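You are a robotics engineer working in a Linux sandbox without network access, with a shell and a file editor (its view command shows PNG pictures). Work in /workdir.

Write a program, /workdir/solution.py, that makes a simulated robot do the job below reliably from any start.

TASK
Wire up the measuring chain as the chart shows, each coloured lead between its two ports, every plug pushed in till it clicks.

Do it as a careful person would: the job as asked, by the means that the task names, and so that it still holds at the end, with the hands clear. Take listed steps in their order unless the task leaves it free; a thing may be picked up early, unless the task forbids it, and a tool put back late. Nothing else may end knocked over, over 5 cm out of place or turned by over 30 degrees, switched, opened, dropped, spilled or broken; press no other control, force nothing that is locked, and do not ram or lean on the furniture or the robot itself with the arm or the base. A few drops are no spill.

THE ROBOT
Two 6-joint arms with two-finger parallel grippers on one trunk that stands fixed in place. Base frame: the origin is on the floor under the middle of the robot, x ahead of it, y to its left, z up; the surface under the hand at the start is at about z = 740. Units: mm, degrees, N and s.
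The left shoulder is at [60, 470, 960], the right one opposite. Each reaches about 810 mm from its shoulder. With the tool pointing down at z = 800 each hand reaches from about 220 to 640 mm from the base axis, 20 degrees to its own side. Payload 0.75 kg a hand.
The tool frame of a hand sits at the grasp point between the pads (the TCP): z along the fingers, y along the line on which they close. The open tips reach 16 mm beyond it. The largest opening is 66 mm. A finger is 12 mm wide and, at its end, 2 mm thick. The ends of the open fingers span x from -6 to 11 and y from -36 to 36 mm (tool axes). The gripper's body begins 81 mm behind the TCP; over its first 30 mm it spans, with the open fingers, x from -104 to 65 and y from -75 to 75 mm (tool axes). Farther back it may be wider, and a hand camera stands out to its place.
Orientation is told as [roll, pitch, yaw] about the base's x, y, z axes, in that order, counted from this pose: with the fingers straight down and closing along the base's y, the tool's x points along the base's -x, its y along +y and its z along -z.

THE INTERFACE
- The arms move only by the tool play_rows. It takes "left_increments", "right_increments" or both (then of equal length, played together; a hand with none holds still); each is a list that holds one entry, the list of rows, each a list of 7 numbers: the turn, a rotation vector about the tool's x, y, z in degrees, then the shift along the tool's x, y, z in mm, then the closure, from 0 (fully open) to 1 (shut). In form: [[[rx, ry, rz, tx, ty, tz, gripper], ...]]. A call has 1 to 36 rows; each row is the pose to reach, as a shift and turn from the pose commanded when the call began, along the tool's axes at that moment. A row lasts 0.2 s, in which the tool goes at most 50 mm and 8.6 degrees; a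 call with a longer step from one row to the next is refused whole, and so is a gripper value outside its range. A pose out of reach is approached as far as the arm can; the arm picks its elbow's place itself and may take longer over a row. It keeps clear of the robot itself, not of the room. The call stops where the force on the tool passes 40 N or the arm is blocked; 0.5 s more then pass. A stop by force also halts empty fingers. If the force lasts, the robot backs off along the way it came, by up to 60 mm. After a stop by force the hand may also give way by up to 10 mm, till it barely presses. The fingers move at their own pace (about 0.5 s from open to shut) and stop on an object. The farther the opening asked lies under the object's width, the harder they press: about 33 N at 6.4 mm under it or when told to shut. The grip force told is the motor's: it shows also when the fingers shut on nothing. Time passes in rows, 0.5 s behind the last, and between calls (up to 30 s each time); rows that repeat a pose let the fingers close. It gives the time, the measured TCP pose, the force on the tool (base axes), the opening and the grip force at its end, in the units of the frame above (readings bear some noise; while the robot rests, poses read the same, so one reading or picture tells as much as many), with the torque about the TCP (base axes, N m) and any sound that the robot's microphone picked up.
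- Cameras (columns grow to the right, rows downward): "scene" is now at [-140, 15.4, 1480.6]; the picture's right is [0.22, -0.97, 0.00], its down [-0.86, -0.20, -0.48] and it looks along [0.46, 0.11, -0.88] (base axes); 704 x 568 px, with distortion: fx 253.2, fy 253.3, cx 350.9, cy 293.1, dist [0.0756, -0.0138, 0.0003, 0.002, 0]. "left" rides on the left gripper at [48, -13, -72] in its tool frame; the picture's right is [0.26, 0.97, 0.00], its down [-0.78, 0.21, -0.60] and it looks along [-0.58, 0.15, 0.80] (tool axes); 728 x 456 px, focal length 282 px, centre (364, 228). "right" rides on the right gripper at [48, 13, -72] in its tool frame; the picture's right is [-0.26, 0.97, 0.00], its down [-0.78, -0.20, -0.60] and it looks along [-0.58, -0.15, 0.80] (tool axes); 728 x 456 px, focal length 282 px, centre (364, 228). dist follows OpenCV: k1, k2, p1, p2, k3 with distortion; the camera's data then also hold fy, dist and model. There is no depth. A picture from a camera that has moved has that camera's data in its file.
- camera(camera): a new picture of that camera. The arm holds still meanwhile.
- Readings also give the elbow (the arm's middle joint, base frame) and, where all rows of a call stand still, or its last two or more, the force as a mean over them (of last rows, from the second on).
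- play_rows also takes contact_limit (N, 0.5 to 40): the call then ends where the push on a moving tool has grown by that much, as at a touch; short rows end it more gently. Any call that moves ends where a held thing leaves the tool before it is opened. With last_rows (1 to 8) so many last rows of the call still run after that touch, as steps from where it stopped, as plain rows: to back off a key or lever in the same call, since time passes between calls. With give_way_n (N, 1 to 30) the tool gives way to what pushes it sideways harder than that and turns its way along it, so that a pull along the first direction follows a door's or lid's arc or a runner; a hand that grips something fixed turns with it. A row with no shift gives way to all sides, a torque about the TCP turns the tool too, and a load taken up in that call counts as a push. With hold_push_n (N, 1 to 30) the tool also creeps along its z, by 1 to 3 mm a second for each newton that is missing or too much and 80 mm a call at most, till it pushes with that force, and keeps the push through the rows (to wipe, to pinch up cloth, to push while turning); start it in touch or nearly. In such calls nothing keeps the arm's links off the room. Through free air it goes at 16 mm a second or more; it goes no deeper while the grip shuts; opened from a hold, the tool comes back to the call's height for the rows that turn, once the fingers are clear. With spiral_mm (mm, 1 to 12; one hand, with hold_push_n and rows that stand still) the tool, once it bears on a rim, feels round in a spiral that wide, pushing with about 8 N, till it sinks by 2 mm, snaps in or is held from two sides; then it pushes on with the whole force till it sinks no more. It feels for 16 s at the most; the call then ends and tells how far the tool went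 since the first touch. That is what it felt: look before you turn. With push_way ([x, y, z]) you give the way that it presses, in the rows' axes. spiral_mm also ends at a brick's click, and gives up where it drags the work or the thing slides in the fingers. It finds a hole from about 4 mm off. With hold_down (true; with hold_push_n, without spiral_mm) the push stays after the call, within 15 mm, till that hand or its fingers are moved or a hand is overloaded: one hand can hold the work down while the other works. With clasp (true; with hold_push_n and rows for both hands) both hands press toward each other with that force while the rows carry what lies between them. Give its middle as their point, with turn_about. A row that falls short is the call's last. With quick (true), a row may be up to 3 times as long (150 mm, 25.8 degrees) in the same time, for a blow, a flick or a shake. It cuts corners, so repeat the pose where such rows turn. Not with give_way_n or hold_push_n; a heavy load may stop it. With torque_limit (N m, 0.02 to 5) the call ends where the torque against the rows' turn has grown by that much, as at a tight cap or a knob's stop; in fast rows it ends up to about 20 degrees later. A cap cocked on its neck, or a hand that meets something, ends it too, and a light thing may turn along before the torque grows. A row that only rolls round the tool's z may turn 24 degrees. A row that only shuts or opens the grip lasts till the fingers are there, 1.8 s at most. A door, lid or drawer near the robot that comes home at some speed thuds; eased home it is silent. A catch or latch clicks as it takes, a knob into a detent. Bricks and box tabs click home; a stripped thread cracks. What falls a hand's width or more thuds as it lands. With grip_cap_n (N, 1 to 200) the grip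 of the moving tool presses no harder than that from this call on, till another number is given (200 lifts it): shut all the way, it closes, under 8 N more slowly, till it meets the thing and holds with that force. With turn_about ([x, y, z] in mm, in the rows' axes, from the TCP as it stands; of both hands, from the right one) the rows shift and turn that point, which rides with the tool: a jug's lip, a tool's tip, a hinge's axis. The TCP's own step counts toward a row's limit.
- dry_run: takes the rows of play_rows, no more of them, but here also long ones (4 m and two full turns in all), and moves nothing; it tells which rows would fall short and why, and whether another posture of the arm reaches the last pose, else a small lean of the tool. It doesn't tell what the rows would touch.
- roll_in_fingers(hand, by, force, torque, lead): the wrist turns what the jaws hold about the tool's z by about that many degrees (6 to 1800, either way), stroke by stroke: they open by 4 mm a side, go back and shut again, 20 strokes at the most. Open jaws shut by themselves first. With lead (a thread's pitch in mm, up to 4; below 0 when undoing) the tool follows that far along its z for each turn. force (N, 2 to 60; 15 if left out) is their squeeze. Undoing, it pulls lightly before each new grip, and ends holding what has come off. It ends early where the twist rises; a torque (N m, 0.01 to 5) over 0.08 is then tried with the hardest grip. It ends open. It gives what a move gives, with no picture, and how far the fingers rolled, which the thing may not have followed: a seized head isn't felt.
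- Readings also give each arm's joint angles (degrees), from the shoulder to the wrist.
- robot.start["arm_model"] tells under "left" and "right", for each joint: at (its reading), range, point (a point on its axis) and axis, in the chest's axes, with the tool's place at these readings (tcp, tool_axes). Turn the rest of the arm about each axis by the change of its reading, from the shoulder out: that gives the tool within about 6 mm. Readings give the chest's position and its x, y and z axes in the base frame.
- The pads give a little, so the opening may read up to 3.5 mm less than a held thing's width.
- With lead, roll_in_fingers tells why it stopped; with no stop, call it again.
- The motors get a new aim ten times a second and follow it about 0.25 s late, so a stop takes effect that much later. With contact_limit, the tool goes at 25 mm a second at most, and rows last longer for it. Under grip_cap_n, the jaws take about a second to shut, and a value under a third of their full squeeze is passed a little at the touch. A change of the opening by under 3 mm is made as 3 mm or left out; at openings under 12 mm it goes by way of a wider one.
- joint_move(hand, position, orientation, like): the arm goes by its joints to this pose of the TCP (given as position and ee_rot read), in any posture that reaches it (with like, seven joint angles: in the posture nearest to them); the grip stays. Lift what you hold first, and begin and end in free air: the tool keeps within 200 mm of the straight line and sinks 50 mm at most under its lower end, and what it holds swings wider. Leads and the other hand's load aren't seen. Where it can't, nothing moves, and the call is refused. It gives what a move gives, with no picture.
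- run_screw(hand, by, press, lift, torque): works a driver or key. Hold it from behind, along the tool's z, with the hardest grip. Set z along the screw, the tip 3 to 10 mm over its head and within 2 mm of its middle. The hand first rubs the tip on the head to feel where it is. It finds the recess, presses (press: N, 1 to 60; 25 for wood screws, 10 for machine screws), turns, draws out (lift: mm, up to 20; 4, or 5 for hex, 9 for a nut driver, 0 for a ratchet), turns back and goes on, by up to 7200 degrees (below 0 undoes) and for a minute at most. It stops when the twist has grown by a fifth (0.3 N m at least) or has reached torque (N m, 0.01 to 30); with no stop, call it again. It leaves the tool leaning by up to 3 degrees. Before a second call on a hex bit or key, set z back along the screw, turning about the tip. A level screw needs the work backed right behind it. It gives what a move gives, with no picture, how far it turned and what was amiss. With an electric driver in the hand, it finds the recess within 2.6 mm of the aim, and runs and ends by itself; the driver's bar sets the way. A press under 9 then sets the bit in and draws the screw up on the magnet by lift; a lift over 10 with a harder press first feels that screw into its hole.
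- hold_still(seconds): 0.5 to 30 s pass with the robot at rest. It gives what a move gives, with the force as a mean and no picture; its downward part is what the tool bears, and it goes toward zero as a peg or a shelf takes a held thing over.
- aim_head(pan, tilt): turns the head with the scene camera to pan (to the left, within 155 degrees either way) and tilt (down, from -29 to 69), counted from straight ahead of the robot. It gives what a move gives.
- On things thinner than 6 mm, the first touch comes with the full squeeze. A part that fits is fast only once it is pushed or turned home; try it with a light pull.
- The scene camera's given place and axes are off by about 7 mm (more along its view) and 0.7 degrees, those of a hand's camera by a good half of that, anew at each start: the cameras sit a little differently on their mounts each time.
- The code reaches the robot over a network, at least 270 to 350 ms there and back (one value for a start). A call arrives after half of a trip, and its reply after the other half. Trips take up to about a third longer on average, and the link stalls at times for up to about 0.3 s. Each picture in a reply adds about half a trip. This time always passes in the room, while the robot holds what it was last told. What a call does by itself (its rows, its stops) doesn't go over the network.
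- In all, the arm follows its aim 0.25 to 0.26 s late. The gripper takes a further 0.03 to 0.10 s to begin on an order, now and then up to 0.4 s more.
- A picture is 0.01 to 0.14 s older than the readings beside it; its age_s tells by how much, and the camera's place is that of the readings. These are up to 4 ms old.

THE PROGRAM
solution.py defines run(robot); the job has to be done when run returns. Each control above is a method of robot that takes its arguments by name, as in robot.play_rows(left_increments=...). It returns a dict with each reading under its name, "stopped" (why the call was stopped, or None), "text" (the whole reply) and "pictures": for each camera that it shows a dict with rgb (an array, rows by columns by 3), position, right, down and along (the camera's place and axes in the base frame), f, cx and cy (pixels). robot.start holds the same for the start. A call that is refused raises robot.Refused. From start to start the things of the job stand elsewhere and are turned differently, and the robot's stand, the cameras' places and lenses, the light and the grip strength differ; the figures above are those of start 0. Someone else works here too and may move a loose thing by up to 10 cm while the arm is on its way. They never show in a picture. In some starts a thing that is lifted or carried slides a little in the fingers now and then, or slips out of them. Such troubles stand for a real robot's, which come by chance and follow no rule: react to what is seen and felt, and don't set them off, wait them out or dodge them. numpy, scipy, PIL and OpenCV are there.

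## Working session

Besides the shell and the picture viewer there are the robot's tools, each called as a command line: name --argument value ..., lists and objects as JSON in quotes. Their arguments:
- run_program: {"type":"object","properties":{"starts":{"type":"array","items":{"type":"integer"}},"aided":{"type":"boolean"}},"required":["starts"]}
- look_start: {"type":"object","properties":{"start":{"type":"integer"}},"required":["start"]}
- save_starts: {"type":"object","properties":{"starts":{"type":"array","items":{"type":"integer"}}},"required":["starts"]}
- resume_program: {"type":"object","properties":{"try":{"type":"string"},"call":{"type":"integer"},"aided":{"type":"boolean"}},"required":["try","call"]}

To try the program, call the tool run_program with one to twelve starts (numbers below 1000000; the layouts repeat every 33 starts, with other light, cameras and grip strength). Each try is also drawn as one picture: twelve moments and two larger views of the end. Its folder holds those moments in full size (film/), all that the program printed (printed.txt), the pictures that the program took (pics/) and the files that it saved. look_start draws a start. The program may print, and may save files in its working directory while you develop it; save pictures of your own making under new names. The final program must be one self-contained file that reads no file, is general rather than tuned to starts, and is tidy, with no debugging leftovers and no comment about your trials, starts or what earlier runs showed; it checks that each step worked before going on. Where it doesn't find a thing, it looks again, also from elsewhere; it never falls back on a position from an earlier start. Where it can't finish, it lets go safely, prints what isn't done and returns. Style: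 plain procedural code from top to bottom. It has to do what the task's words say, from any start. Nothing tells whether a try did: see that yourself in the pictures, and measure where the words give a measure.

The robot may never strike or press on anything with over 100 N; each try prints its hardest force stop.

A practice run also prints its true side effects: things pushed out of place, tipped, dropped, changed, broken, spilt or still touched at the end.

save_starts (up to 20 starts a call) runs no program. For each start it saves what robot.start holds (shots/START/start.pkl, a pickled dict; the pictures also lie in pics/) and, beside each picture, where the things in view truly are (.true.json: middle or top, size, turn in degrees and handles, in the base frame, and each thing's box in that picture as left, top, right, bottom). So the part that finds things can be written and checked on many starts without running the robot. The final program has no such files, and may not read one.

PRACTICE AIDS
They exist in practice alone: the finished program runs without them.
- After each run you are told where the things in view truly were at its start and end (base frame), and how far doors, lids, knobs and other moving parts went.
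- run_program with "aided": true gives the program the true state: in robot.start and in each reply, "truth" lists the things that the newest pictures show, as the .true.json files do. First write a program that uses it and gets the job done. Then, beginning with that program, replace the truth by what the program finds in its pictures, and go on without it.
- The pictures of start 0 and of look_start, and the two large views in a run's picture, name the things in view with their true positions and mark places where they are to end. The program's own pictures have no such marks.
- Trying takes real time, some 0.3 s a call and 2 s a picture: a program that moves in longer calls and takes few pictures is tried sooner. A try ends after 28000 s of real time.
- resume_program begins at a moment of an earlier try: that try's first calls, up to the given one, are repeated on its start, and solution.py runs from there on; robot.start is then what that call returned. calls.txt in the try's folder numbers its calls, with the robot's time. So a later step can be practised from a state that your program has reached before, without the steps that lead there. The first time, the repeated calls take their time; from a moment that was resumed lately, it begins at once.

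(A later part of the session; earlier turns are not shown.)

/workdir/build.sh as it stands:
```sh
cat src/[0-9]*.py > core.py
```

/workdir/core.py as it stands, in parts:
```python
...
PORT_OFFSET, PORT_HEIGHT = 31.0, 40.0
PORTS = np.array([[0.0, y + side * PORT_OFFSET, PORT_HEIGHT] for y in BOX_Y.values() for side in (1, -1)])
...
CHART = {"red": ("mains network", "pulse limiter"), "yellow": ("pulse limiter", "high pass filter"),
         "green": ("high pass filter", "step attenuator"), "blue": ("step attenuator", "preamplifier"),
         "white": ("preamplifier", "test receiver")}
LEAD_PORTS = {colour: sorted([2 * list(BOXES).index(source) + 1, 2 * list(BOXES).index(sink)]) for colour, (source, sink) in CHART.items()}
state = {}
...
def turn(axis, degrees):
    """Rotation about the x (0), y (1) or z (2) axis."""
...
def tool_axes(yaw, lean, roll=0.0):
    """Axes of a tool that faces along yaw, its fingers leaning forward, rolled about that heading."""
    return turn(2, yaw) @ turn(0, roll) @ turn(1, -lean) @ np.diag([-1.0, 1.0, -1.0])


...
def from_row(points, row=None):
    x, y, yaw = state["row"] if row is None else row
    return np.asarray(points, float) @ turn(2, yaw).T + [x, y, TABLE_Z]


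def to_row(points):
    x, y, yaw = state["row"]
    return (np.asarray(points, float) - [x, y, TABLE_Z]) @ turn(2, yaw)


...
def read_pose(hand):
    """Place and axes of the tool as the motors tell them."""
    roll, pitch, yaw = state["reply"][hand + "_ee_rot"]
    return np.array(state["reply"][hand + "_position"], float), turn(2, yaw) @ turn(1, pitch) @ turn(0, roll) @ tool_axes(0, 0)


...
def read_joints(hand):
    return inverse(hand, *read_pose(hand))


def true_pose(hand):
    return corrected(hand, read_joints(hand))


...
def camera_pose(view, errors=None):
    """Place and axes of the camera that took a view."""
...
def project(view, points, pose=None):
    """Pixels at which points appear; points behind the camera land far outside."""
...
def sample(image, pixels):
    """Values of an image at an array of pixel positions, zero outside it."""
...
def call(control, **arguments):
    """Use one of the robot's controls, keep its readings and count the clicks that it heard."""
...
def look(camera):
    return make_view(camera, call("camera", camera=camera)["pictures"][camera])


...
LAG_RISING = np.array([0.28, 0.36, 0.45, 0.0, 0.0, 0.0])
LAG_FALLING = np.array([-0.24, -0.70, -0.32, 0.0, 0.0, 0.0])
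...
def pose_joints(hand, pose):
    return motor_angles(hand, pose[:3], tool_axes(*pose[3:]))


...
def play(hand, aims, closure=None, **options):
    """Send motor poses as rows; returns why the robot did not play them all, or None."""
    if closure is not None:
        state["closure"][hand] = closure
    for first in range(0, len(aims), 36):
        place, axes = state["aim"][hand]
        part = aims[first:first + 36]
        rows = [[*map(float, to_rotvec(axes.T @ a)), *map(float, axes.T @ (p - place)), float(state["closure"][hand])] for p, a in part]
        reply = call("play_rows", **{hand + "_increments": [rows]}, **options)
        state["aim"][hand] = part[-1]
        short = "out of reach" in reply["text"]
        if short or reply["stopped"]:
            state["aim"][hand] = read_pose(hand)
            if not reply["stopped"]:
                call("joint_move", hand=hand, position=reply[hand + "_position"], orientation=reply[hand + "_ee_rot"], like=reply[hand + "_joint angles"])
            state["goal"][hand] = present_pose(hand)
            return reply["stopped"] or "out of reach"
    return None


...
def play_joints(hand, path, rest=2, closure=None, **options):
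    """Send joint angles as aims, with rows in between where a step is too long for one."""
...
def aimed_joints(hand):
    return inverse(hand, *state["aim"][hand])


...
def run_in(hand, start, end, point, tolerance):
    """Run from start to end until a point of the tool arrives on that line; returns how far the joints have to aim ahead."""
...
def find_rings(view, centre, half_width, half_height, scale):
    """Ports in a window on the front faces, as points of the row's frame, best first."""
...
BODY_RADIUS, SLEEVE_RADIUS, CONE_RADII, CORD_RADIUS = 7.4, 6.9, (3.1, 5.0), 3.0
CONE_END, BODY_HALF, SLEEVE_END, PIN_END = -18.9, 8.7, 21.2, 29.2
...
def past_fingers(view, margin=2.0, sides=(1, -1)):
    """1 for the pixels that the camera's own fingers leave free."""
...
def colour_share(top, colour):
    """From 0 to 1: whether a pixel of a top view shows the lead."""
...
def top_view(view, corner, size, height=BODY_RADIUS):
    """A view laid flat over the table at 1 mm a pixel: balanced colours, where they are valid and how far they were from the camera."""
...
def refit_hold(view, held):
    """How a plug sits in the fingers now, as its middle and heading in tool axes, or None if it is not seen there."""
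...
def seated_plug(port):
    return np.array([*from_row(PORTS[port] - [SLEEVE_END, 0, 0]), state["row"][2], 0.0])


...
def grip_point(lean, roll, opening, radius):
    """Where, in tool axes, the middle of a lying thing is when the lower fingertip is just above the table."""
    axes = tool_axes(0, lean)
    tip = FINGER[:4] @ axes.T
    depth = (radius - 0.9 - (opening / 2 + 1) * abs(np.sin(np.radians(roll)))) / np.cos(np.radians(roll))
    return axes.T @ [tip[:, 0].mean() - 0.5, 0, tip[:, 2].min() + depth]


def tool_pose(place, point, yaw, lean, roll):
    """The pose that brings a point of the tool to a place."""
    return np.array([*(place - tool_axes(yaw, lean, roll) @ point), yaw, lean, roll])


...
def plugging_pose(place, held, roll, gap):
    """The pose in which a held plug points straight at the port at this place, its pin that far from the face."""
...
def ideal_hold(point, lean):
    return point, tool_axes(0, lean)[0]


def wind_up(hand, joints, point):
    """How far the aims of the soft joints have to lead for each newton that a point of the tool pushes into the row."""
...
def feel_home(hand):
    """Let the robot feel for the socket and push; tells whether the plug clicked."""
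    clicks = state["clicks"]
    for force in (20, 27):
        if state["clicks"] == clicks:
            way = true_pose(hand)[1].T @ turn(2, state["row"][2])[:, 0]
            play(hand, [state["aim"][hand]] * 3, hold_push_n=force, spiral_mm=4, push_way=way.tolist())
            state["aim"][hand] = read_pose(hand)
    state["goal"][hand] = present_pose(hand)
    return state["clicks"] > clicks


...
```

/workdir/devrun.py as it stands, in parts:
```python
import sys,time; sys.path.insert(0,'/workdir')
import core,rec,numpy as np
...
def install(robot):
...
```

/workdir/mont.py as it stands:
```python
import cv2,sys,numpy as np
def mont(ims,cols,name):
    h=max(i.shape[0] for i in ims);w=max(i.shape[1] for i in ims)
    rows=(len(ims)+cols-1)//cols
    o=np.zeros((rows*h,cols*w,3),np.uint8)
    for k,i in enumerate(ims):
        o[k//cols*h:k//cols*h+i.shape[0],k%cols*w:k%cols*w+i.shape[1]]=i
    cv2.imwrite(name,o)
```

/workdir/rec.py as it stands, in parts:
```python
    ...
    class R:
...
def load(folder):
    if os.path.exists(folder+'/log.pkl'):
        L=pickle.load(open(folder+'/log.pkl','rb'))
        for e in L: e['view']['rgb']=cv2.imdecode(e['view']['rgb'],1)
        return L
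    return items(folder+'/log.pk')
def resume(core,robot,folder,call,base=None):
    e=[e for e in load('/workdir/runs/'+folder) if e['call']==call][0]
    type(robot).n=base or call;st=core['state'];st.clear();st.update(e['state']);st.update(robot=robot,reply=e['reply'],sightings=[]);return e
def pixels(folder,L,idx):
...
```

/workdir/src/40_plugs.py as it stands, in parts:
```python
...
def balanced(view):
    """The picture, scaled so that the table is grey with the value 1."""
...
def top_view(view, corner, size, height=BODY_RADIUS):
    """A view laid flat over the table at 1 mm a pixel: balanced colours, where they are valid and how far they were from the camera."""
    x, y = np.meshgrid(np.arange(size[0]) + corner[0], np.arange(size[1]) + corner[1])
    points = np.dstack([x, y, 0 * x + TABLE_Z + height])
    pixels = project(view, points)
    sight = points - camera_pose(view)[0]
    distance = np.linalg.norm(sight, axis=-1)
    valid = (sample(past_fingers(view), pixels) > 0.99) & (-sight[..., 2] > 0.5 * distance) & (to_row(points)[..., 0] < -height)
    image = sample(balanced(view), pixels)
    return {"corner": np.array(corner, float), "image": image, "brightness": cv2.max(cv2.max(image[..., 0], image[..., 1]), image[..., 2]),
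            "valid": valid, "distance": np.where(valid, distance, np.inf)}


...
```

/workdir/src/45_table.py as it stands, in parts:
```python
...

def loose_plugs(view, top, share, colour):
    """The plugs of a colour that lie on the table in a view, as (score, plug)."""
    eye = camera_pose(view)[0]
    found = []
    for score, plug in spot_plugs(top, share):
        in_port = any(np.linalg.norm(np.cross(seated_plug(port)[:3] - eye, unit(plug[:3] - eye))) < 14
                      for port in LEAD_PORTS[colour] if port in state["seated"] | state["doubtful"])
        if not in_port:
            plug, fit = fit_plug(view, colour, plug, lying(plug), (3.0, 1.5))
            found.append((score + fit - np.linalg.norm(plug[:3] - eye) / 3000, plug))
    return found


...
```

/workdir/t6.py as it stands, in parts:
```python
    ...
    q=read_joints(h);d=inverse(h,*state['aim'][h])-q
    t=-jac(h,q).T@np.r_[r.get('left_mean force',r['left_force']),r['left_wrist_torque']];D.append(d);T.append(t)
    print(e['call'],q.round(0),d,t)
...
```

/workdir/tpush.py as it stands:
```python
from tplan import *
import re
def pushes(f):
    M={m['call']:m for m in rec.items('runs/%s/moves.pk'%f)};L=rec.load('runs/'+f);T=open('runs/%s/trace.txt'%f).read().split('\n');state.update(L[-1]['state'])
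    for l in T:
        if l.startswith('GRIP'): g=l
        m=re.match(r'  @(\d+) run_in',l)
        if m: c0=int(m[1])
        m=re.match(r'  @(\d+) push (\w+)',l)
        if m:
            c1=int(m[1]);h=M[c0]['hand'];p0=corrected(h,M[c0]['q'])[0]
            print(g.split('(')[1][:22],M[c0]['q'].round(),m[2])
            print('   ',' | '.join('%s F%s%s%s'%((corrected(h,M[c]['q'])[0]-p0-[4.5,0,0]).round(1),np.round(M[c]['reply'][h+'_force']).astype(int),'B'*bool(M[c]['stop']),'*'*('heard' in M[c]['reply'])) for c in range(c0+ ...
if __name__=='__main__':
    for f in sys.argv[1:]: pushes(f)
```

```bash
cd /workdir && cat > exp1.py <<'E'
import sys; sys.path.insert(0,'/workdir')
import core,rec,devrun
from core import *
def truth(last,hand,held):
    v=look(hand);p,a=true_pose(hand);c=p+a@held[0]
    T=min((t for t in last['truth'] if 'plug' in t['name']),key=lambda t:np.linalg.norm(np.array(t['centre'])-c))
    return '%s t%d'%(np.array(T['centre']).astype(int).tolist(),T['tilt'])
def experiment(robot,folder,callno,port,lean,roll):
    robot,last=rec.install(vars(core),robot);e=rec.resume(vars(core),robot,folder,callno);P=rec.P
    hand=e['view']['camera'];held=ideal_hold(grip_point(lean,0,24,BODY_RADIUS),lean)
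    view=look(hand);held=refit_hold(view,held);held=(held[0],turn(1,1.4)@held[1]);pin=held[0]+PIN_END*held[1]
    P('hold',held[0],np.degrees(np.arctan2(held[1][2],-held[1][0])).round(1))
    rings=[r for r in find_rings(view,PORTS[port],17,17,3.) if np.linalg.norm(r-PORTS[port])<5];place=from_row((rings+[PORTS[port]])[0])
    pose=lambda gap,d=0:plugging_pose(place+d,held,roll,gap)
    lag=run_in(hand,pose(28),pose(4.5),pin,1.2);joints=pose_joints(hand,pose(-3));lead=wind_up(hand,joints,pin)
    play_joints(hand,[*np.linspace(pose_joints(hand,pose(4.5)),joints,4)[1:]+lag,joints+lag+4*lead],rest=0)
    lag=lag+np.sign(joints-pose_joints(hand,pose(28)))*(LAG_FALLING-LAG_RISING)/2
    side=np.array([pose_joints(hand,pose(-3,d))-joints for d in turn(2,state['row'][2]).T[1:]])
    def rep(t):
        p,a=true_pose(hand);r=state['reply']
        P('  ',t,'pin',to_row(p+a@pin)-to_row(place),'F',np.array(r[hand+'_force']).round(),'T',(np.array(r[hand+'_wrist_torque'])*10).round(),'B'*bool(r['stopped']),state['clicks'],truth(last,hand,held))
    rep('touch');F0=4;centre=np.zeros(2)
    for F in (8,14,18,22,26,30,34):
        ang=np.arange(10)*np.pi/4;rad=np.array([2,4,4,4,4,4,4,4,4,0])
        play_joints(hand,[joints+lag+f*lead+(centre+r*np.array([np.cos(a),np.sin(a)]))@side for f,a,r in zip(np.interp(range(10),(-1,2),(F0,F)),ang,rad)],rest=1);F0=0 if state['reply']['stopped'] else F
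        rep('c%d'%F);p,a=true_pose(hand);centre-=.5*(to_row(p+a@pin)-to_row(place))[1:]
    play_joints(hand,np.linspace(aimed_joints(hand),read_joints(hand),5)[1:],rest=1);rep('relaxed')
    v=look(hand);h=refit_hold(v,held);P('hold',h[0],np.degrees(np.arctan2(h[1][2],-h[1][0])).round(1))
    way=true_pose(hand)[1].T@turn(2,state['row'][2])[:,0]
    play(hand,[state['aim'][hand]]*3,hold_push_n=15,push_way=way.tolist());rep('hold_push');P(state['reply']['text'][-300:])
    r=state['reply']
    try: call('joint_move',hand=hand,position=r[hand+'_position'],orientation=r[hand+'_ee_rot'],like=r[hand+'_joint angles']);rep('jm')
    except robot.Refused as x: P('refused',x)
E
```

```text
(no output)
```

resume_program --try "020_start0" --call 131 --aided true

```text
start 0: the program ran to its end; ended at 361 s after 26 calls; force stops 0; side effects: chain blue lead a is still touched; picture: runs/023_start0/film.png
truly, at the start (base frame, mm): red coaxial lead middle [231.0, 223.0, 743.0]; red coaxial plug middle [236.0, 349.0, 747.0], turned 98.0 degrees; yellow coaxial lead middle [303.0, -257.0, 743.0]; yellow coaxial plug middle [247.0, -156.0, 747.0], turned 48.0 degrees; yellow coaxial plug middle [290.0, -144.0, 747.0], turned -174.0 degrees; green coaxial lead middle [397.0, 210.0, 743.0]; green coaxial plug middle [374.0, 365.0, 747.0], turned 169.0 degrees; green coaxial plug middle [418.0, 367.0, 747.0], turned 83.0 degrees; blue coaxial lead middle [267.0, -16.0, 743.0]; blue coaxial plug middle [240.0, 95.0, 747.0], turned 129.0 degrees; blue coaxial plug middle [284.0, 97.0, 747.0], turned 152.0 degrees; white coaxial lead middle [399.0, -216.0, 743.0]; white coaxial plug middle [354.0, -99.0, 747.0], turned 160.0 degrees; white coaxial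 plug middle [390.0, -90.0, 747.0], turned 35.0 degrees; wiring chart middle [685.0, 26.0, 898.0], turned -84.0 degrees
truly, at the end (base frame, mm): red coaxial lead middle [231.0, 223.0, 743.0]; red coaxial plug middle [236.0, 349.0, 747.0], turned 98.0 degrees; yellow coaxial lead middle [299.0, -257.0, 743.0]; yellow coaxial plug middle [247.0, -156.0, 748.0], turned 57.0 degrees; yellow coaxial plug middle [289.0, -143.0, 748.0], turned -172.0 degrees; green coaxial lead middle [397.0, 210.0, 743.0]; green coaxial plug middle [374.0, 365.0, 747.0], turned 169.0 degrees; green coaxial plug middle [418.0, 367.0, 747.0], turned 83.0 degrees; blue coaxial lead middle [327.0, -120.0, 764.0]; blue coaxial plug middle [426.0, -19.0, 783.0], turned -95.0 degrees; blue coaxial plug middle [429.0, -221.0, 782.0], turned -92.0 degrees; white coaxial lead middle [309.0, -271.0, 745.0]; white coaxial plug middle [324.0, -114.0, 748.0], turned -53.0 degrees; white coaxial plug middle [332.0, -222.0, 753.0], turned -60.0 degrees; wiring chart middle [685.0, 26.0, 898.0], turned -84.0 degrees
```

```bash
cd /workdir && cut -c1-200 runs/023_start0/trace.txt
```

```text
hold [ 1.8 -0.3 14.5] 29.9
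   touch pin [ 1.8 -0.6 -0.9] F [-9. -8.  2.] T [ 1.  1. -0.]  1 [422, -19, 782] t88
   c8 pin [ 4.1 -0.5 -0.1] F [-7.  3.  1.] T [-1.  2. -1.]  1 [424, -19, 783] t89
   c14 pin [ 5.2 -0.5 -0.5] F [-10.   6.   1.] T [-0.  2. -1.]  1 [425, -19, 782] t90
   c18 pin [ 7.4 -0.8  0.2] F [-13.   5.   1.] T [-0.  2. -1.]  1 [425, -19, 783] t88
   c22 pin [ 9.8 -1.   1.4] F [-15.   6.  -0.] T [-0.  3. -0.]  1 [426, -19, 784] t86
   # 145 play_rows ['stopped in row 5 (right hand): the arm was blocked; the commanded pose is now the measured one']
   c26 pin [ 9.2 -0.5  1.2] F [1. 4. 2.] T [-0. -0.  0.] B 1 [426, -19, 784] t86
   # 147 play_rows ['stopped in row 5 (right hand): the arm was blocked; the commanded pose is now the measured one']
   c30 pin [ 9.2 -0.5  1.1] F [2. 4. 1.] T [-0. -0.  0.] B 1 [426, -19, 784] t86
   # 149 play_rows ['stopped in row 5 (right hand): the arm was blocked; the commanded pose is now the measured one']
   c34 pin [ 9.2 -0.5  1.1] F [0. 3. 3.] T [ 0. -1.  0.] B 1 [426, -19, 784] t85
   relaxed pin [ 9.2 -0.7  1.1] F [ 2.  3. -1.] T [-1. -1.  0.]  1 [426, -19, 784] t85
hold [ 3.9 -0.3 13.5] 31.4
   hold_push pin [ 9.9  0.  -0.4] F [-17. -19.   7.] T [-0. -2. -3.]  1 [426, -19, 783] t87
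59.4, 47.2, 0.0, 72.7, -30.6, 49.6, 79.0]
right_elbow: [192.9, -246.0, 1119.8]
right joints allow a turn about the tool's z of: [90.0, -250.0]
chest position: [-0.1, -0.3, 960.0]
chest axes: [[1.0, 0.0, 0.0004], [0.0, 1.0, 0.0002], [-0.0004, -0.0002, 1.0]]
head pan, tilt: [0.0, 50.0]
stops so far: 3
   # 156 joint_move []
   jm pin [ 9.5 -0.1 -1.2] F [-2. -1.  6.] T [ 1. -1.  0.]  1 [426, -19, 783] t88
```

```bash
cd /workdir && python3 - <<'E'
s=open('exp1.py').read()
s=s[:s.index("    for F in (8,14,18")]+'''    def circle(F0,F,r=4,**k):
        ang=np.arange(10)*np.pi/4;rad=np.array([.5,1,1,1,1,1,1,1,1,0])*r
        play_joints(hand,[joints+lag+f*lead+(centre+r*np.array([np.cos(a),np.sin(a)]))@side for f,a,r in zip(np.interp(range(10),(-1,2),(F0,F)),ang,rad)],rest=1,**k)
    circle(4,9);rep('c9')
    for F in (12,15,18,21,24,27,30):
        p,a=true_pose(hand);centre-=.5*(to_row(p+a@pin)-to_row(place))[1:]
        way=state['aim'][hand][1].T@turn(2,state['row'][2])[:,0]
        circle(9 if F==12 else 0,F+2,hold_push_n=F,push_way=way.tolist());t=state['reply']['time'];rep('h%d'%F)
        r=state['reply'];q=read_pose(hand)
        call('joint_move',hand=hand,position=r[hand+'_position'],orientation=r[hand+'_ee_rot'],like=r[hand+'_joint angles']);state['aim'][hand]=q;P('   jm time',state['reply']['time']-t)
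        rep('jm');v=look(hand);h=refit_hold(v,held);P('      hold',h[0],np.degrees(np.arctan2(h[1][2],-h[1][0])).round(1))
        joints=joints+0*lead
        if state['clicks']>1:break
'''
open('exp1.py','w').write(s)
E
```

```text
(no output)
```

resume_program --try "020_start0" --call 131 --aided true

```text
start 0: the program ran to its end; ended at 363 s after 32 calls; force stops 0; side effects: chain blue lead a is still touched; picture: runs/024_start0/film.png
truly, at the start (base frame, mm): red coaxial lead middle [231.0, 223.0, 743.0]; red coaxial plug middle [236.0, 349.0, 747.0], turned 98.0 degrees; yellow coaxial lead middle [303.0, -257.0, 743.0]; yellow coaxial plug middle [247.0, -156.0, 747.0], turned 48.0 degrees; yellow coaxial plug middle [290.0, -144.0, 747.0], turned -174.0 degrees; green coaxial lead middle [397.0, 210.0, 743.0]; green coaxial plug middle [374.0, 365.0, 747.0], turned 169.0 degrees; green coaxial plug middle [418.0, 367.0, 747.0], turned 83.0 degrees; blue coaxial lead middle [267.0, -16.0, 743.0]; blue coaxial plug middle [240.0, 95.0, 747.0], turned 129.0 degrees; blue coaxial plug middle [284.0, 97.0, 747.0], turned 152.0 degrees; white coaxial lead middle [399.0, -216.0, 743.0]; white coaxial plug middle [354.0, -99.0, 747.0], turned 160.0 degrees; white coaxial plug middle [390.0, -90.0, 747.0], turned 35.0 degrees; wiring chart middle [685.0, 26.0, 898.0], turned -84.0 degrees
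truly, at the end (base frame, mm): red coaxial lead middle [231.0, 223.0, 743.0]; red coaxial plug middle [236.0, 349.0, 747.0], turned 98.0 degrees; yellow coaxial lead middle [299.0, -257.0, 743.0]; yellow coaxial plug middle [247.0, -156.0, 748.0], turned 64.0 degrees; yellow coaxial plug middle [289.0, -143.0, 748.0], turned -172.0 degrees; green coaxial lead middle [397.0, 210.0, 743.0]; green coaxial plug middle [374.0, 365.0, 747.0], turned 169.0 degrees; green coaxial plug middle [418.0, 367.0, 747.0], turned 83.0 degrees; blue coaxial lead middle [328.0, -121.0, 764.0]; blue coaxial plug middle [429.0, -20.0, 783.0], turned -94.0 degrees; blue coaxial plug middle [429.0, -221.0, 782.0], turned -92.0 degrees; white coaxial lead middle [309.0, -271.0, 745.0]; white coaxial plug middle [324.0, -114.0, 748.0], turned -53.0 degrees; white coaxial plug middle [332.0, -222.0, 753.0], turned -60.0 degrees; wiring chart middle [685.0, 26.0, 898.0], turned -84.0 degrees
```

```bash
cd /workdir && ls -d runs/* | tail -2; cut -c1-200 $(ls -d runs/* | tail -1)/trace.txt | grep -v 'joint_move \[\]'
```

```text
runs/023_start0
runs/024_start0
hold [ 1.8 -0.3 14.5] 29.9
   touch pin [ 1.7  0.1 -0.8] F [-8. -7.  2.] T [ 0.  1. -1.]  1 [422, -18, 782] t88
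   c9 pin [ 4.5 -0.5 -0.1] F [-7.  5.  1.] T [-1.  2. -1.]  1 [424, -19, 783] t89
   h12 pin [ 7.1 -0.4 -3.3] F [-11.   7.   3.] T [-1.  2. -2.]  1 [426, -19, 780] t94
   jm time 2.0
   jm pin [ 6.6  0.1 -3.8] F [-0. -0.  6.] T [ 1. -1. -0.]  1 [426, -19, 780] t95
      hold [-0.1 -0.9 17.1] 20.9
   h15 pin [10.7 -0.6 -6.4] F [-14.   6.   6.] T [-1.  2. -2.]  1 [426, -19, 779] t98
   jm time 1.8000000000000114
   jm pin [10.2 -0.3 -6.7] F [-3. -4.  9.] T [ 1. -0. -1.]  1 [426, -19, 779] t98
      hold [ 2.9 -0.7 13.5] 16.4
   # 149 play_rows ['stopped in row 7 (right hand): the arm was blocked; the commanded pose is now the measured one']
   h18 pin [10.2 -0.1 -6.6] F [2. 4. 2.] T [-0.  0. -1.] B 1 [426, -19, 779] t97
   jm time 1.7999999999999545
   jm pin [10.1 -0.2 -6.8] F [-2. -2.  7.] T [-0.  0. -1.]  1 [426, -19, 779] t97
      hold [ 3.1 -0.6 13.2] 17.9
   # 154 play_rows ['stopped in row 6 (right hand): the arm was blocked; the commanded pose is now the measured one']
   h21 pin [10.  -0.5 -5.9] F [1. 3. 2.] T [ 0.  0. -0.] B 1 [426, -20, 780] t96
   jm time 1.8000000000000114
   jm pin [10.  -0.5 -5.9] F [-2.  0.  7.] T [-0. -0. -1.]  1 [426, -20, 780] t96
      hold [ 4.  -0.3 11.6] 20.9
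   # 159 play_rows ['heard: snap', 'stopped in row 5 (right hand): the arm was blocked; the commanded pose is now the measured one']
   h24 pin [13.2 -0.1 -2.2] F [2. 5. 1.] T [-1. -0. -0.] B 2 [429, -20, 783] t88
   jm time 1.6999999999999886
   jm pin [13.2 -0.1 -2.3] F [-2. -1.  7.] T [-0. -1. -0.]  2 [429, -20, 783] t88
      hold [ 4.3 -0.3 11.2] 28.9
```

```bash
cd /workdir && python3 - <<'E'
s=open('exp1.py').read()
s=s[:s.index("    def circle(")]+'''    def posed(gap,yaw):
        q=pose(gap);return tool_pose(q[:3]+tool_axes(*q[3:])@pin,pin,q[3]+yaw,q[4],q[5])
    joints=pose_joints(hand,pose(-6));yawing=pose_joints(hand,posed(-6,1))-joints
    def sweep(F0,F,n=18):
        k=np.arange(1,n+1)
        play_joints(hand,[joints+lag+np.interp(i,(0,3),(F0,F))*lead+(centre+[0,5*np.sin(i*np.pi/3)])@side+3*np.sin(i*2*np.pi/n)*yawing for i in k],rest=1)
    for F in (8,11,14,16,18,20,22,24):
        sweep(F0,F);F0=0 if state['reply']['stopped'] else F;rep('L%d'%F)
        p,a=true_pose(hand);centre-=.4*(to_row(p+a@pin)-to_row(place))[1:]*[1,0]
        if state['clicks']>1:break
    v=look(hand);h=refit_hold(v,held);P('      hold',h[0],np.degrees(np.arctan2(h[1][2],-h[1][0])).round(1))
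'''
open('exp1.py','w').write(s)
E
```

```text
(no output)
```

resume_program --try "020_start0" --call 131 --aided true

```text
start 0: the program ran to its end; ended at 358 s after 16 calls; force stops 0; side effects: chain blue lead a is still touched; picture: runs/025_start0/film.png
truly, at the start (base frame, mm): red coaxial lead middle [231.0, 223.0, 743.0]; red coaxial plug middle [236.0, 349.0, 747.0], turned 98.0 degrees; yellow coaxial lead middle [303.0, -257.0, 743.0]; yellow coaxial plug middle [247.0, -156.0, 747.0], turned 48.0 degrees; yellow coaxial plug middle [290.0, -144.0, 747.0], turned -174.0 degrees; green coaxial lead middle [397.0, 210.0, 743.0]; green coaxial plug middle [374.0, 365.0, 747.0], turned 169.0 degrees; green coaxial plug middle [418.0, 367.0, 747.0], turned 83.0 degrees; blue coaxial lead middle [267.0, -16.0, 743.0]; blue coaxial plug middle [240.0, 95.0, 747.0], turned 129.0 degrees; blue coaxial plug middle [284.0, 97.0, 747.0], turned 152.0 degrees; white coaxial lead middle [399.0, -216.0, 743.0]; white coaxial plug middle [354.0, -99.0, 747.0], turned 160.0 degrees; white coaxial plug middle [390.0, -90.0, 747.0], turned 35.0 degrees; wiring chart middle [685.0, 26.0, 898.0], turned -84.0 degrees
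truly, at the end (base frame, mm): red coaxial lead middle [231.0, 223.0, 743.0]; red coaxial plug middle [236.0, 349.0, 747.0], turned 98.0 degrees; yellow coaxial lead middle [299.0, -257.0, 743.0]; yellow coaxial plug middle [247.0, -156.0, 748.0], turned 56.0 degrees; yellow coaxial plug middle [289.0, -143.0, 748.0], turned -172.0 degrees; green coaxial lead middle [397.0, 210.0, 743.0]; green coaxial plug middle [374.0, 365.0, 747.0], turned 169.0 degrees; green coaxial plug middle [418.0, 367.0, 747.0], turned 83.0 degrees; blue coaxial lead middle [328.0, -119.0, 762.0]; blue coaxial plug middle [428.0, -19.0, 781.0], turned -39.0 degrees; blue coaxial plug middle [429.0, -220.0, 782.0], turned -89.0 degrees; white coaxial lead middle [309.0, -271.0, 745.0]; white coaxial plug middle [324.0, -114.0, 748.0], turned -53.0 degrees; white coaxial plug middle [332.0, -222.0, 753.0], turned -60.0 degrees; wiring chart middle [685.0, 26.0, 898.0], turned -84.0 degrees
```

```bash
cd /workdir && cut -c1-200 $(ls -d runs/* | tail -1)/trace.txt | grep -v 'joint_move \[\]'; python3 tpush.py 020_start0 020_start10 | cut -c1-190
```

```text
hold [ 1.8 -0.3 14.5] 29.9
   touch pin [ 1.7  0.4 -0.7] F [-7. -5.  2.] T [ 0.  1. -1.]  1 [422, -18, 782] t89
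   L8 pin [ 5.9 -0.2 -2.9] F [-8.  4.  1.] T [-1. -1. -2.]  1 [424, -19, 781] t93
   L11 pin [ 7.2 -0.2 -1.8] F [-9.  4.  1.] T [-2.  0. -2.]  1 [425, -19, 781] t92
   L14 pin [ 9.4 -0.9 -1.3] F [-10.   8.   0.] T [-1. -0. -2.]  1 [426, -19, 781] t93
   L16 pin [11.3 -0.7 -0.6] F [-10.   9.  -1.] T [ 0.  3. -2.]  1 [427, -19, 781] t93
   L18 pin [12.9 -1.  -0.3] F [-10.  10.   1.] T [ 0.  3. -2.]  2 [428, -19, 781] t93
      hold [ 5.3 -0.3 14.7] 25.9
'blue', 9, 'right', 'r [ 49.  38. 104. -51.  38.  91.] False
    [ 6.5 -0.5 -0.4] F[-15  -1   3] | [10.3 -0.5  0.5] F[-15  -1   2] | [11.6  0.1  1.3] F[-10  -1  -1]
'blue', 6, 'right', 'r [ 61.  56.  65. -32.  48.  82.] False
    [ 8.  -1.2  1.6] F[-18  -5   0] | [ 9.3 -0.7  2.1] F[2 5 1]B | [ 9.9 -1.1  2.3] F[3 5 3]B
'blue', 6, 'right', 'r [ 57.  59.  58. -17.  53.  68.] True
    [ 5.6 -0.9 -1.2] F[-20  -8   1] | [ 9.  -0.7 -0.8] F[ 2  1 -3]B*
'green', 3, 'left', 'r [-41.  37.  97.  11.  35. -56.] False
    [ 3.3  1.1 -0.8] F[-20   4   0] | [ 7.1  1.6 -0.2] F[-14  -3  -2] | [9.2 1.7 0.4] F[-13   0   0]
'green', 8, 'right', ' [ 54.  44.  91. -44.  45.  86.] False
    [ 6.8 -0.5 -0.5] F[-16   4   2] | [ 8.  -0.3  0.2] F[-15   3   3] | [ 8.9 -0.   0.7] F[0 1 1]B
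'yellow', 5, 'right',  [ 61.  64.  50. -19.  45.  76.] True
    [ 5.  -0.3  0.8] F[-18  -3   2] | [9.1 0.1 2.6] F[3 3 0]B*
'red', 4, 'left', 'r7' [-55.  43.  93.  44.  34. -98.] True
    [5.7 0.7 0.5] F[-16   2   1] | [9.4 0.9 1.5] F[-16   4   0]*
'yellow', 2, 'left', ' [-43.  34. 109.  47.  34. -87.] False
    [6.2 0.7 0.8] F[-17   1   0] | [8.  0.6 1.3] F[-14  -1   0] | [9.2 0.7 1.5] F[-15  -1   0]
'red', 1, 'left', 'r7' [ -40.   34.  119.   69.   39. -101.] True
    [5.7 1.5 0.1] F[-15   2   0] | [7.8 1.7 0.2] F[-15   1  -2] | [10.1  1.2  1.2] F[-10   1  -2]*
'white', 10, 'right',  [ 42.  37. 105. -40.  46.  70.] False
    [ 3.2 -0.3 -1.2] F[-19   1   4] | [ 3.5 -0.3 -1.1] F[-21   1   5] | [5.9 0.1 0.2] F[-19  -2   4]
'white', 10, 'right',  [ 46.  37. 114. -68.  42.  98.] True
    [ 6.4 -1.5 -0.9] F[-13  -2   2] | [ 8.  -1.7 -1.1] F[-12   1   0] | [10.9 -1.6 -0.3] F[-9  1 -2]*
'white', 7, 'right', ' [ 56.  48.  81. -30.  40.  79.] True
    [ 7.1 -1.3 -1. ] F[-17  -2   1] | [10.7 -1.5  0.2] F[-14   0   0]*
'white', 10, 'right',  [ 23.  41.  94. -33.  36.  47.] True
    [ 5.1 -1.6 -0.3] F[-18  -2   3] | [ 6.7 -1.9 -0.4] F[-14   0   2] | [ 8.9 -2.4 -0.2] F[-11   1   0]*
'white', 7, 'right', ' [ 42.  55.  68. -23.  42.  58.] False
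    [4.2 0.6 0. ] F[-19  -2   3] | [ 4.7  0.5 -0.2] F[-22  -5   2] | [4.9 0.2 0.1] F[1 0 2]B
'blue', 9, 'right', 'r [26. 45. 84. -9. 40. 34.] True
    [ 5.8 -0.9 -1.3] F[-14   1   0] | [ 7.8 -0.5 -1. ] F[-15   0  -1] | [10.2 -0.7  0.1] F[-13   0  -4]*
'blue', 6, 'right', 'r [ 49.  60.  59. -35.  45.  73.] True
    [ 4.9  0.3 -0.9] F[-19  -3   0] | [ 6.7  0.  -1. ] F[-17  -3  -2] | [ 8.5 -0.6  0.2] F[-3 -6 -2]B*
'green', 8, 'right', ' [32. 51. 72. -7. 49. 38.] True
    [ 5.5 -1.  -1. ] F[-20  -2  -1] | [ 7.4 -1.3 -0.9] F[-10   4   1] | [10.  -1.3 -0.5] F[-13   1  -3]*
'green', 3, 'left', 'r [-42.  52.  74.  29.  38. -63.] False
    [ 6.   0.8 -2. ] F[-13  -3  -3] | [ 8.   0.9 -1.5] F[-11  -3  -2] | [ 9.  1. -1.] F[-12  -1  -6]
'red', 4, 'left', 'r7' [-50.  60.  60.  36.  44. -75.] True
    [7.5 0.6 0.7] F[-18   4   1] | [9.7 0.5 1. ] F[-17   4   0]*
'red', 1, 'left', 'r7' [-31.  44.  91.  41.  36. -62.] True
    [ 4.5  0.2 -0.3] F[-16   0   0] | [ 6.9  0.5 -0. ] F[-15   1  -1] | [8.2 0.6 0.3] F[-10  -2  -2]*
'yellow', 5, 'right',  [ 51.  63.  59. -33.  23.  86.] False
    [ 6.  -1.3  0.2] F[-18  -4   1] | [ 6.4 -2.1 -0. ] F[-2 -2  1]B | [ 7.4 -2.1  0.2] F[-2 -2  2]B
'yellow', 2, 'left', ' [-35.  47.  82.  23.  35. -54.] False
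    [ 4.7  0.2 -0.9] F[-16  -4   0] | [ 6.   0.  -0.8] F[-16  -4   0] | [ 9.   0.3 -0.2] F[-11  -6   0]
'white', 7, 'right', ' [ 44.  53.  73. -35.  38.  70.] True
    [ 5.4 -0.5 -0.5] F[-20  -5  -1] | [ 9.  -0.4 -0.3] F[-12   2   0]*
```

```bash
cd /workdir && python3 - <<'E'
s=open('exp1.py').read()
s=s[:s.index("    def posed(")]+'''    joints=pose_joints(hand,pose(-6))
    def sweep(F0,F,n=10):
        k=np.arange(1,n+1);R=7*np.sin(k*2*np.pi/n);Q=[pose_joints(hand,plugging_pose(place,held,roll+r,-6)) for r in R]
        D=np.sign(np.diff([joints]+Q,axis=0))*(LAG_RISING-LAG_FALLING)/2*.7
        play_joints(hand,[q+d+lag+np.interp(i,(0,3),(F0,F))*wind_up(hand,q,pin)+centre@side for i,q,d in zip(k,Q,D)],rest=1)
    for F in (8,11,14,16,18,20,22,24):
        sweep(F0,F);F0=0 if state['reply']['stopped'] else F;rep('T%d'%F)
        p,a=true_pose(hand);centre-=.4*(to_row(p+a@pin)-to_row(place))[1:]*[1,1]
        if state['clicks']>1:break
    v=look(hand);h=refit_hold(v,held);P('      hold',h[0],np.degrees(np.arctan2(h[1][2],-h[1][0])).round(1))
'''
open('exp1.py','w').write(s)
E
```

```text
(no output)
```

resume_program --try "020_start0" --call 131 --aided true

```text
start 0: the program ran to its end; ended at 347 s after 14 calls; force stops 0; side effects: chain blue lead a is still touched; picture: runs/026_start0/film.png
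truly, at the start (base frame, mm): red coaxial lead middle [231.0, 223.0, 743.0]; red coaxial plug middle [236.0, 349.0, 747.0], turned 98.0 degrees; yellow coaxial lead middle [303.0, -257.0, 743.0]; yellow coaxial plug middle [247.0, -156.0, 747.0], turned 48.0 degrees; yellow coaxial plug middle [290.0, -144.0, 747.0], turned -174.0 degrees; green coaxial lead middle [397.0, 210.0, 743.0]; green coaxial plug middle [374.0, 365.0, 747.0], turned 169.0 degrees; green coaxial plug middle [418.0, 367.0, 747.0], turned 83.0 degrees; blue coaxial lead middle [267.0, -16.0, 743.0]; blue coaxial plug middle [240.0, 95.0, 747.0], turned 129.0 degrees; blue coaxial plug middle [284.0, 97.0, 747.0], turned 152.0 degrees; white coaxial lead middle [399.0, -216.0, 743.0]; white coaxial plug middle [354.0, -99.0, 747.0], turned 160.0 degrees; white coaxial plug middle [390.0, -90.0, 747.0], turned 35.0 degrees; wiring chart middle [685.0, 26.0, 898.0], turned -84.0 degrees
truly, at the end (base frame, mm): red coaxial lead middle [231.0, 223.0, 743.0]; red coaxial plug middle [236.0, 349.0, 747.0], turned 98.0 degrees; yellow coaxial lead middle [299.0, -257.0, 743.0]; yellow coaxial plug middle [247.0, -156.0, 748.0], turned 54.0 degrees; yellow coaxial plug middle [289.0, -143.0, 748.0], turned -172.0 degrees; green coaxial lead middle [397.0, 210.0, 743.0]; green coaxial plug middle [374.0, 365.0, 747.0], turned 169.0 degrees; green coaxial plug middle [418.0, 367.0, 747.0], turned 83.0 degrees; blue coaxial lead middle [328.0, -120.0, 764.0]; blue coaxial plug middle [428.0, -19.0, 783.0], turned -101.0 degrees; blue coaxial plug middle [429.0, -220.0, 782.0], turned -91.0 degrees; white coaxial lead middle [309.0, -271.0, 745.0]; white coaxial plug middle [324.0, -114.0,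 748.0], turned -53.0 degrees; white coaxial plug middle [332.0, -222.0, 753.0], turned -60.0 degrees; wiring chart middle [685.0, 26.0, 898.0], turned -84.0 degrees
```

```bash
cd /workdir && cut -c1-200 $(ls -d runs/* | tail -1)/trace.txt | grep -v 'joint_move \[\]'
```

```text
hold [ 1.8 -0.3 14.5] 29.9
   touch pin [ 1.8  0.1 -0.8] F [-9. -7.  2.] T [ 0.  0. -0.]  1 [422, -18, 782] t88
   T8 pin [ 5.3 -0.5 -2.6] F [-5.  8. -1.] T [-2.  1. -0.]  1 [425, -19, 781] t93
   T11 pin [ 6.  -0.6 -1.7] F [-7.  9. -1.] T [-2.  0.  1.]  1 [425, -19, 781] t91
   T14 pin [ 7.9 -0.6  0.3] F [-8.  9.  1.] T [-1.  2. -0.]  1 [427, -19, 783] t87
   T16 pin [ 9.6 -0.9  1. ] F [-9. 10. -1.] T [-1.  2. -0.]  2 [428, -19, 783] t87
      hold [ 0.5 -0.3 14.5] 25.4
```

```bash
cd /workdir && cat > tport.py <<'E'
from tplan import *
def port_share(view,colour,port):
    eye=camera_pose(view)[0];plug=seated_plug(port)
    if np.linalg.norm(plug[:3]-eye)>430: return 0
    top=top_view(view,plug[:2]-[50,30],(70,61),PORT_HEIGHT)
    top['valid']=sample(past_fingers(view),project(view,np.dstack([*np.meshgrid(np.arange(70)+top['corner'][0],np.arange(61)+top['corner'][1]),np.full((61,70),plug[2])])))>.99
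    share=colour_share(top,colour)
    pts=np.array([[x,y] for x in (-7,-5,-3) for y in (-4,-2,0,2,4)]+[[x,y] for x in (-11,-14,-17,-20,-23) for y in (-1,0,1)])
    return max(sample(share,(plug[:2]+pts+[dx,dy]-top['corner'])[None]).mean() for dx in (0,-3) for dy in (-2,0,2))
if __name__=='__main__':
  for f in sys.argv[1:]:
    L=rec.load('runs/'+f);I=[k for k,e in enumerate(L) if e['tag']=='scan'][5::6];R={}
    for i in I[::2]:
        state.clear();state.update(L[i]['state']);V=rec.pixels('runs/'+f,L,range(i-5,i+1))
        T=[t for e in L[i-5:i+1] for t in e['truth'] if 'plug' in t['name']]
        for c in CHART:
            for p in LEAD_PORTS[c]:
                there=any(np.linalg.norm(np.array(t['centre'])-seated_plug(p)[:3]-[4,0,0])<14 for t in T)
                s=sorted(port_share(v,c,p) for v in V)
                R.setdefault((c,p,there),[]).append(s[-1])
    for k in sorted(R): print(f,k,(np.array(R[k])*100).round().astype(int))
E
python3 tport.py 020_start0 020_start10
```

```text
020_start0 ('blue', 6, False) [0 0 0]
020_start0 ('blue', 6, True) [ 76  64 100 100 100 100 100 100 100 100 100]
020_start0 ('blue', 9, False) [0]
020_start0 ('blue', 9, True) [100 100 100 100 100 100 100 100 100 100 100 100 100]
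020_start0 ('green', 3, False) [26 26 27 26 24]
020_start0 ('green', 3, True) [100 100 100  95  94  95  94  95  97]
020_start0 ('green', 8, False) [0 0 0 0 0 0 0 0]
020_start0 ('green', 8, True) [94 94 93 98 94 96]
020_start0 ('red', 1, False) [0 0 0 0 0 0 0 0 0 0 0]
020_start0 ('red', 1, True) [100 100 100]
020_start0 ('red', 4, False) [0 1 0 3 0 3 1 1 2]
020_start0 ('red', 4, True) [100 100 100 100  98]
020_start0 ('white', 7, False) [0 0 0 0 0 0 0 0 0 0 0 0 0]
020_start0 ('white', 7, True) [100]
020_start0 ('white', 10, False) [0 0 0 0 0 0 0 0 0 0 0 0 0]
020_start0 ('white', 10, True) [86]
020_start0 ('yellow', 2, False) [0 0 0 0 0 0 0 0 0 0]
020_start0 ('yellow', 2, True) [100 100 100 100]
020_start0 ('yellow', 5, False) [0 0 0 0 0 0 0 0 0]
020_start0 ('yellow', 5, True) [100 100 100 100 100]
020_start10 ('blue', 6, False) [0 0 0 0 0 0 0]
020_start10 ('blue', 6, True) [100 100 100 100 100 100 100 100 100 100 100 100]
020_start10 ('blue', 9, False) [0 0 0 0 0 0]
020_start10 ('blue', 9, True) [100 100 100 100 100 100 100 100 100 100 100 100 100]
020_start10 ('green', 3, False) [0 0 0 0 0 0 0 0 0]
020_start10 ('green', 3, True) [100 100 100 100 100 100 100 100 100 100]
020_start10 ('green', 8, False) [0 0 0 0 0 0 0 0]
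020_start10 ('green', 8, True) [100 100 100 100 100 100 100 100 100 100 100]
020_start10 ('red', 1, False) [0 0 0 0 0 0 0 0 0 0]
020_start10 ('red', 1, True) [100 100 100 100 100 100 100 100 100]
020_start10 ('red', 4, False) [1 0 0 0 2 1 2 2 3]
020_start10 ('red', 4, True) [100 100 100 100 100 100 100 100 100 100]
020_start10 ('white', 7, False) [0 0 0]
020_start10 ('white', 7, True) [ 98  92  40  74  71  58  56  60  14  81 100  98  93 100 100  83]
020_start10 ('white', 10, False) [3]
020_start10 ('white', 10, True) [64 58 81 63 61 76 56 66 58 62 70 57 50 63 42 60 17 56]
020_start10 ('yellow', 2, False) [0 0 0 0 0 0 0 0 0 0 0 0]
020_start10 ('yellow', 2, True) [100  97  97  96 100 100 100]
020_start10 ('yellow', 5, False) [11 10 10  9 10 13 15 13  0  0  0]
020_start10 ('yellow', 5, True) [100 100 100 100 100 100 100 100]
```

```bash
cd /workdir && python3 - <<'E'
p='src/40_plugs.py';s=open(p).read()
old=s[s.index("    sight = points - camera_pose(view)[0]"):s.index("    image = sample(balanced(view), pixels)")]
s=s.replace(old,'''    sight = points - camera_pose(view)[0]
    distance = np.linalg.norm(sight, axis=-1)
    before_row = to_row(points - height * sight / sight[..., 2:])[..., 0] < -3
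    valid = (sample(past_fingers(view), pixels) > 0.99) & (-sight[..., 2] > 0.5 * distance) & before_row
''')
open(p,'w').write(s)
p='src/45_table.py';s=open(p).read()
s=s.replace('''def loose_plugs(''','''def seen_in_port(views, colour, port):
    """How clearly, from 0 to 1, the views show this lead's cone and cord coming out of a port."""
    corner = seated_plug(port)[:2] - [70, 30]
    points = from_row(PORTS[port] + [[x, y, 0] for x in range(-45, -32, 3) for y in (-1, 0, 1)])[:, :2] - corner
    shifts = np.array([[x, y] for x in (0, -3) for y in (-2, 0, 2)])
    shares = [colour_share(top_view(view, corner, (70, 61), PORT_HEIGHT), colour) for view in views]
    return max(sample(share, points + shifts[:, None]).mean(axis=1).max() for share in shares)


def loose_plugs(''')
open(p,'w').write(s)
s=open('tport.py').read()
s=s.replace("s=sorted(port_share(v,c,p) for v in V)","s=[seen_in_port(V,c,p)]").replace("for k in sorted(R): print(f,k,(np.array(R[k])*100).round().astype(int))","print(f,' '.join('%s%d%s%.2f'%(k[0][0],k[1],'+' if k[2] else '-',min(R[k]) if k[2] else max(R[k])) for k in sorted(R)));print(R.get(('white',7,True)) and np.array(R['white',7,True]),np.array(R['white',10,True]))")
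open('tport.py','w').write(s)
E
sh build.sh; python3 tport.py 020_start0 020_start10
```

```text
020_start0 b6-0.00 b6+0.34 b9-0.00 b9+1.00 g3-0.45 g3+0.85 g8-0.00 g8+0.98 r1-0.00 r1+1.00 r4-0.00 r4+1.00 w7-0.00 w7+1.00 w10-0.74 w10+1.00 y2-0.00 y2+1.00 y5-0.00 y5+1.00
[1.] [1.]
020_start10 b6-0.00 b6+1.00 b9-0.00 b9+1.00 g3-0.00 g3+1.00 g8-0.00 g8+1.00 r1-0.00 r1+1.00 r4-0.00 r4+1.00 w7-0.00 w7+0.42 w10-0.00 w10+0.71 y2-0.00 y2+0.91 y5-0.00 y5+1.00
[1.  0.8 0.4 0.8 0.7 0.7 0.5 0.6 0.4 0.7 1.  1.  1.  1.  1.  1. ] [1.  1.  1.  1.  1.  1.  1.  1.  1.  1.  1.  0.8 0.8 0.7 0.8 0.9 0.9 1. ]
```

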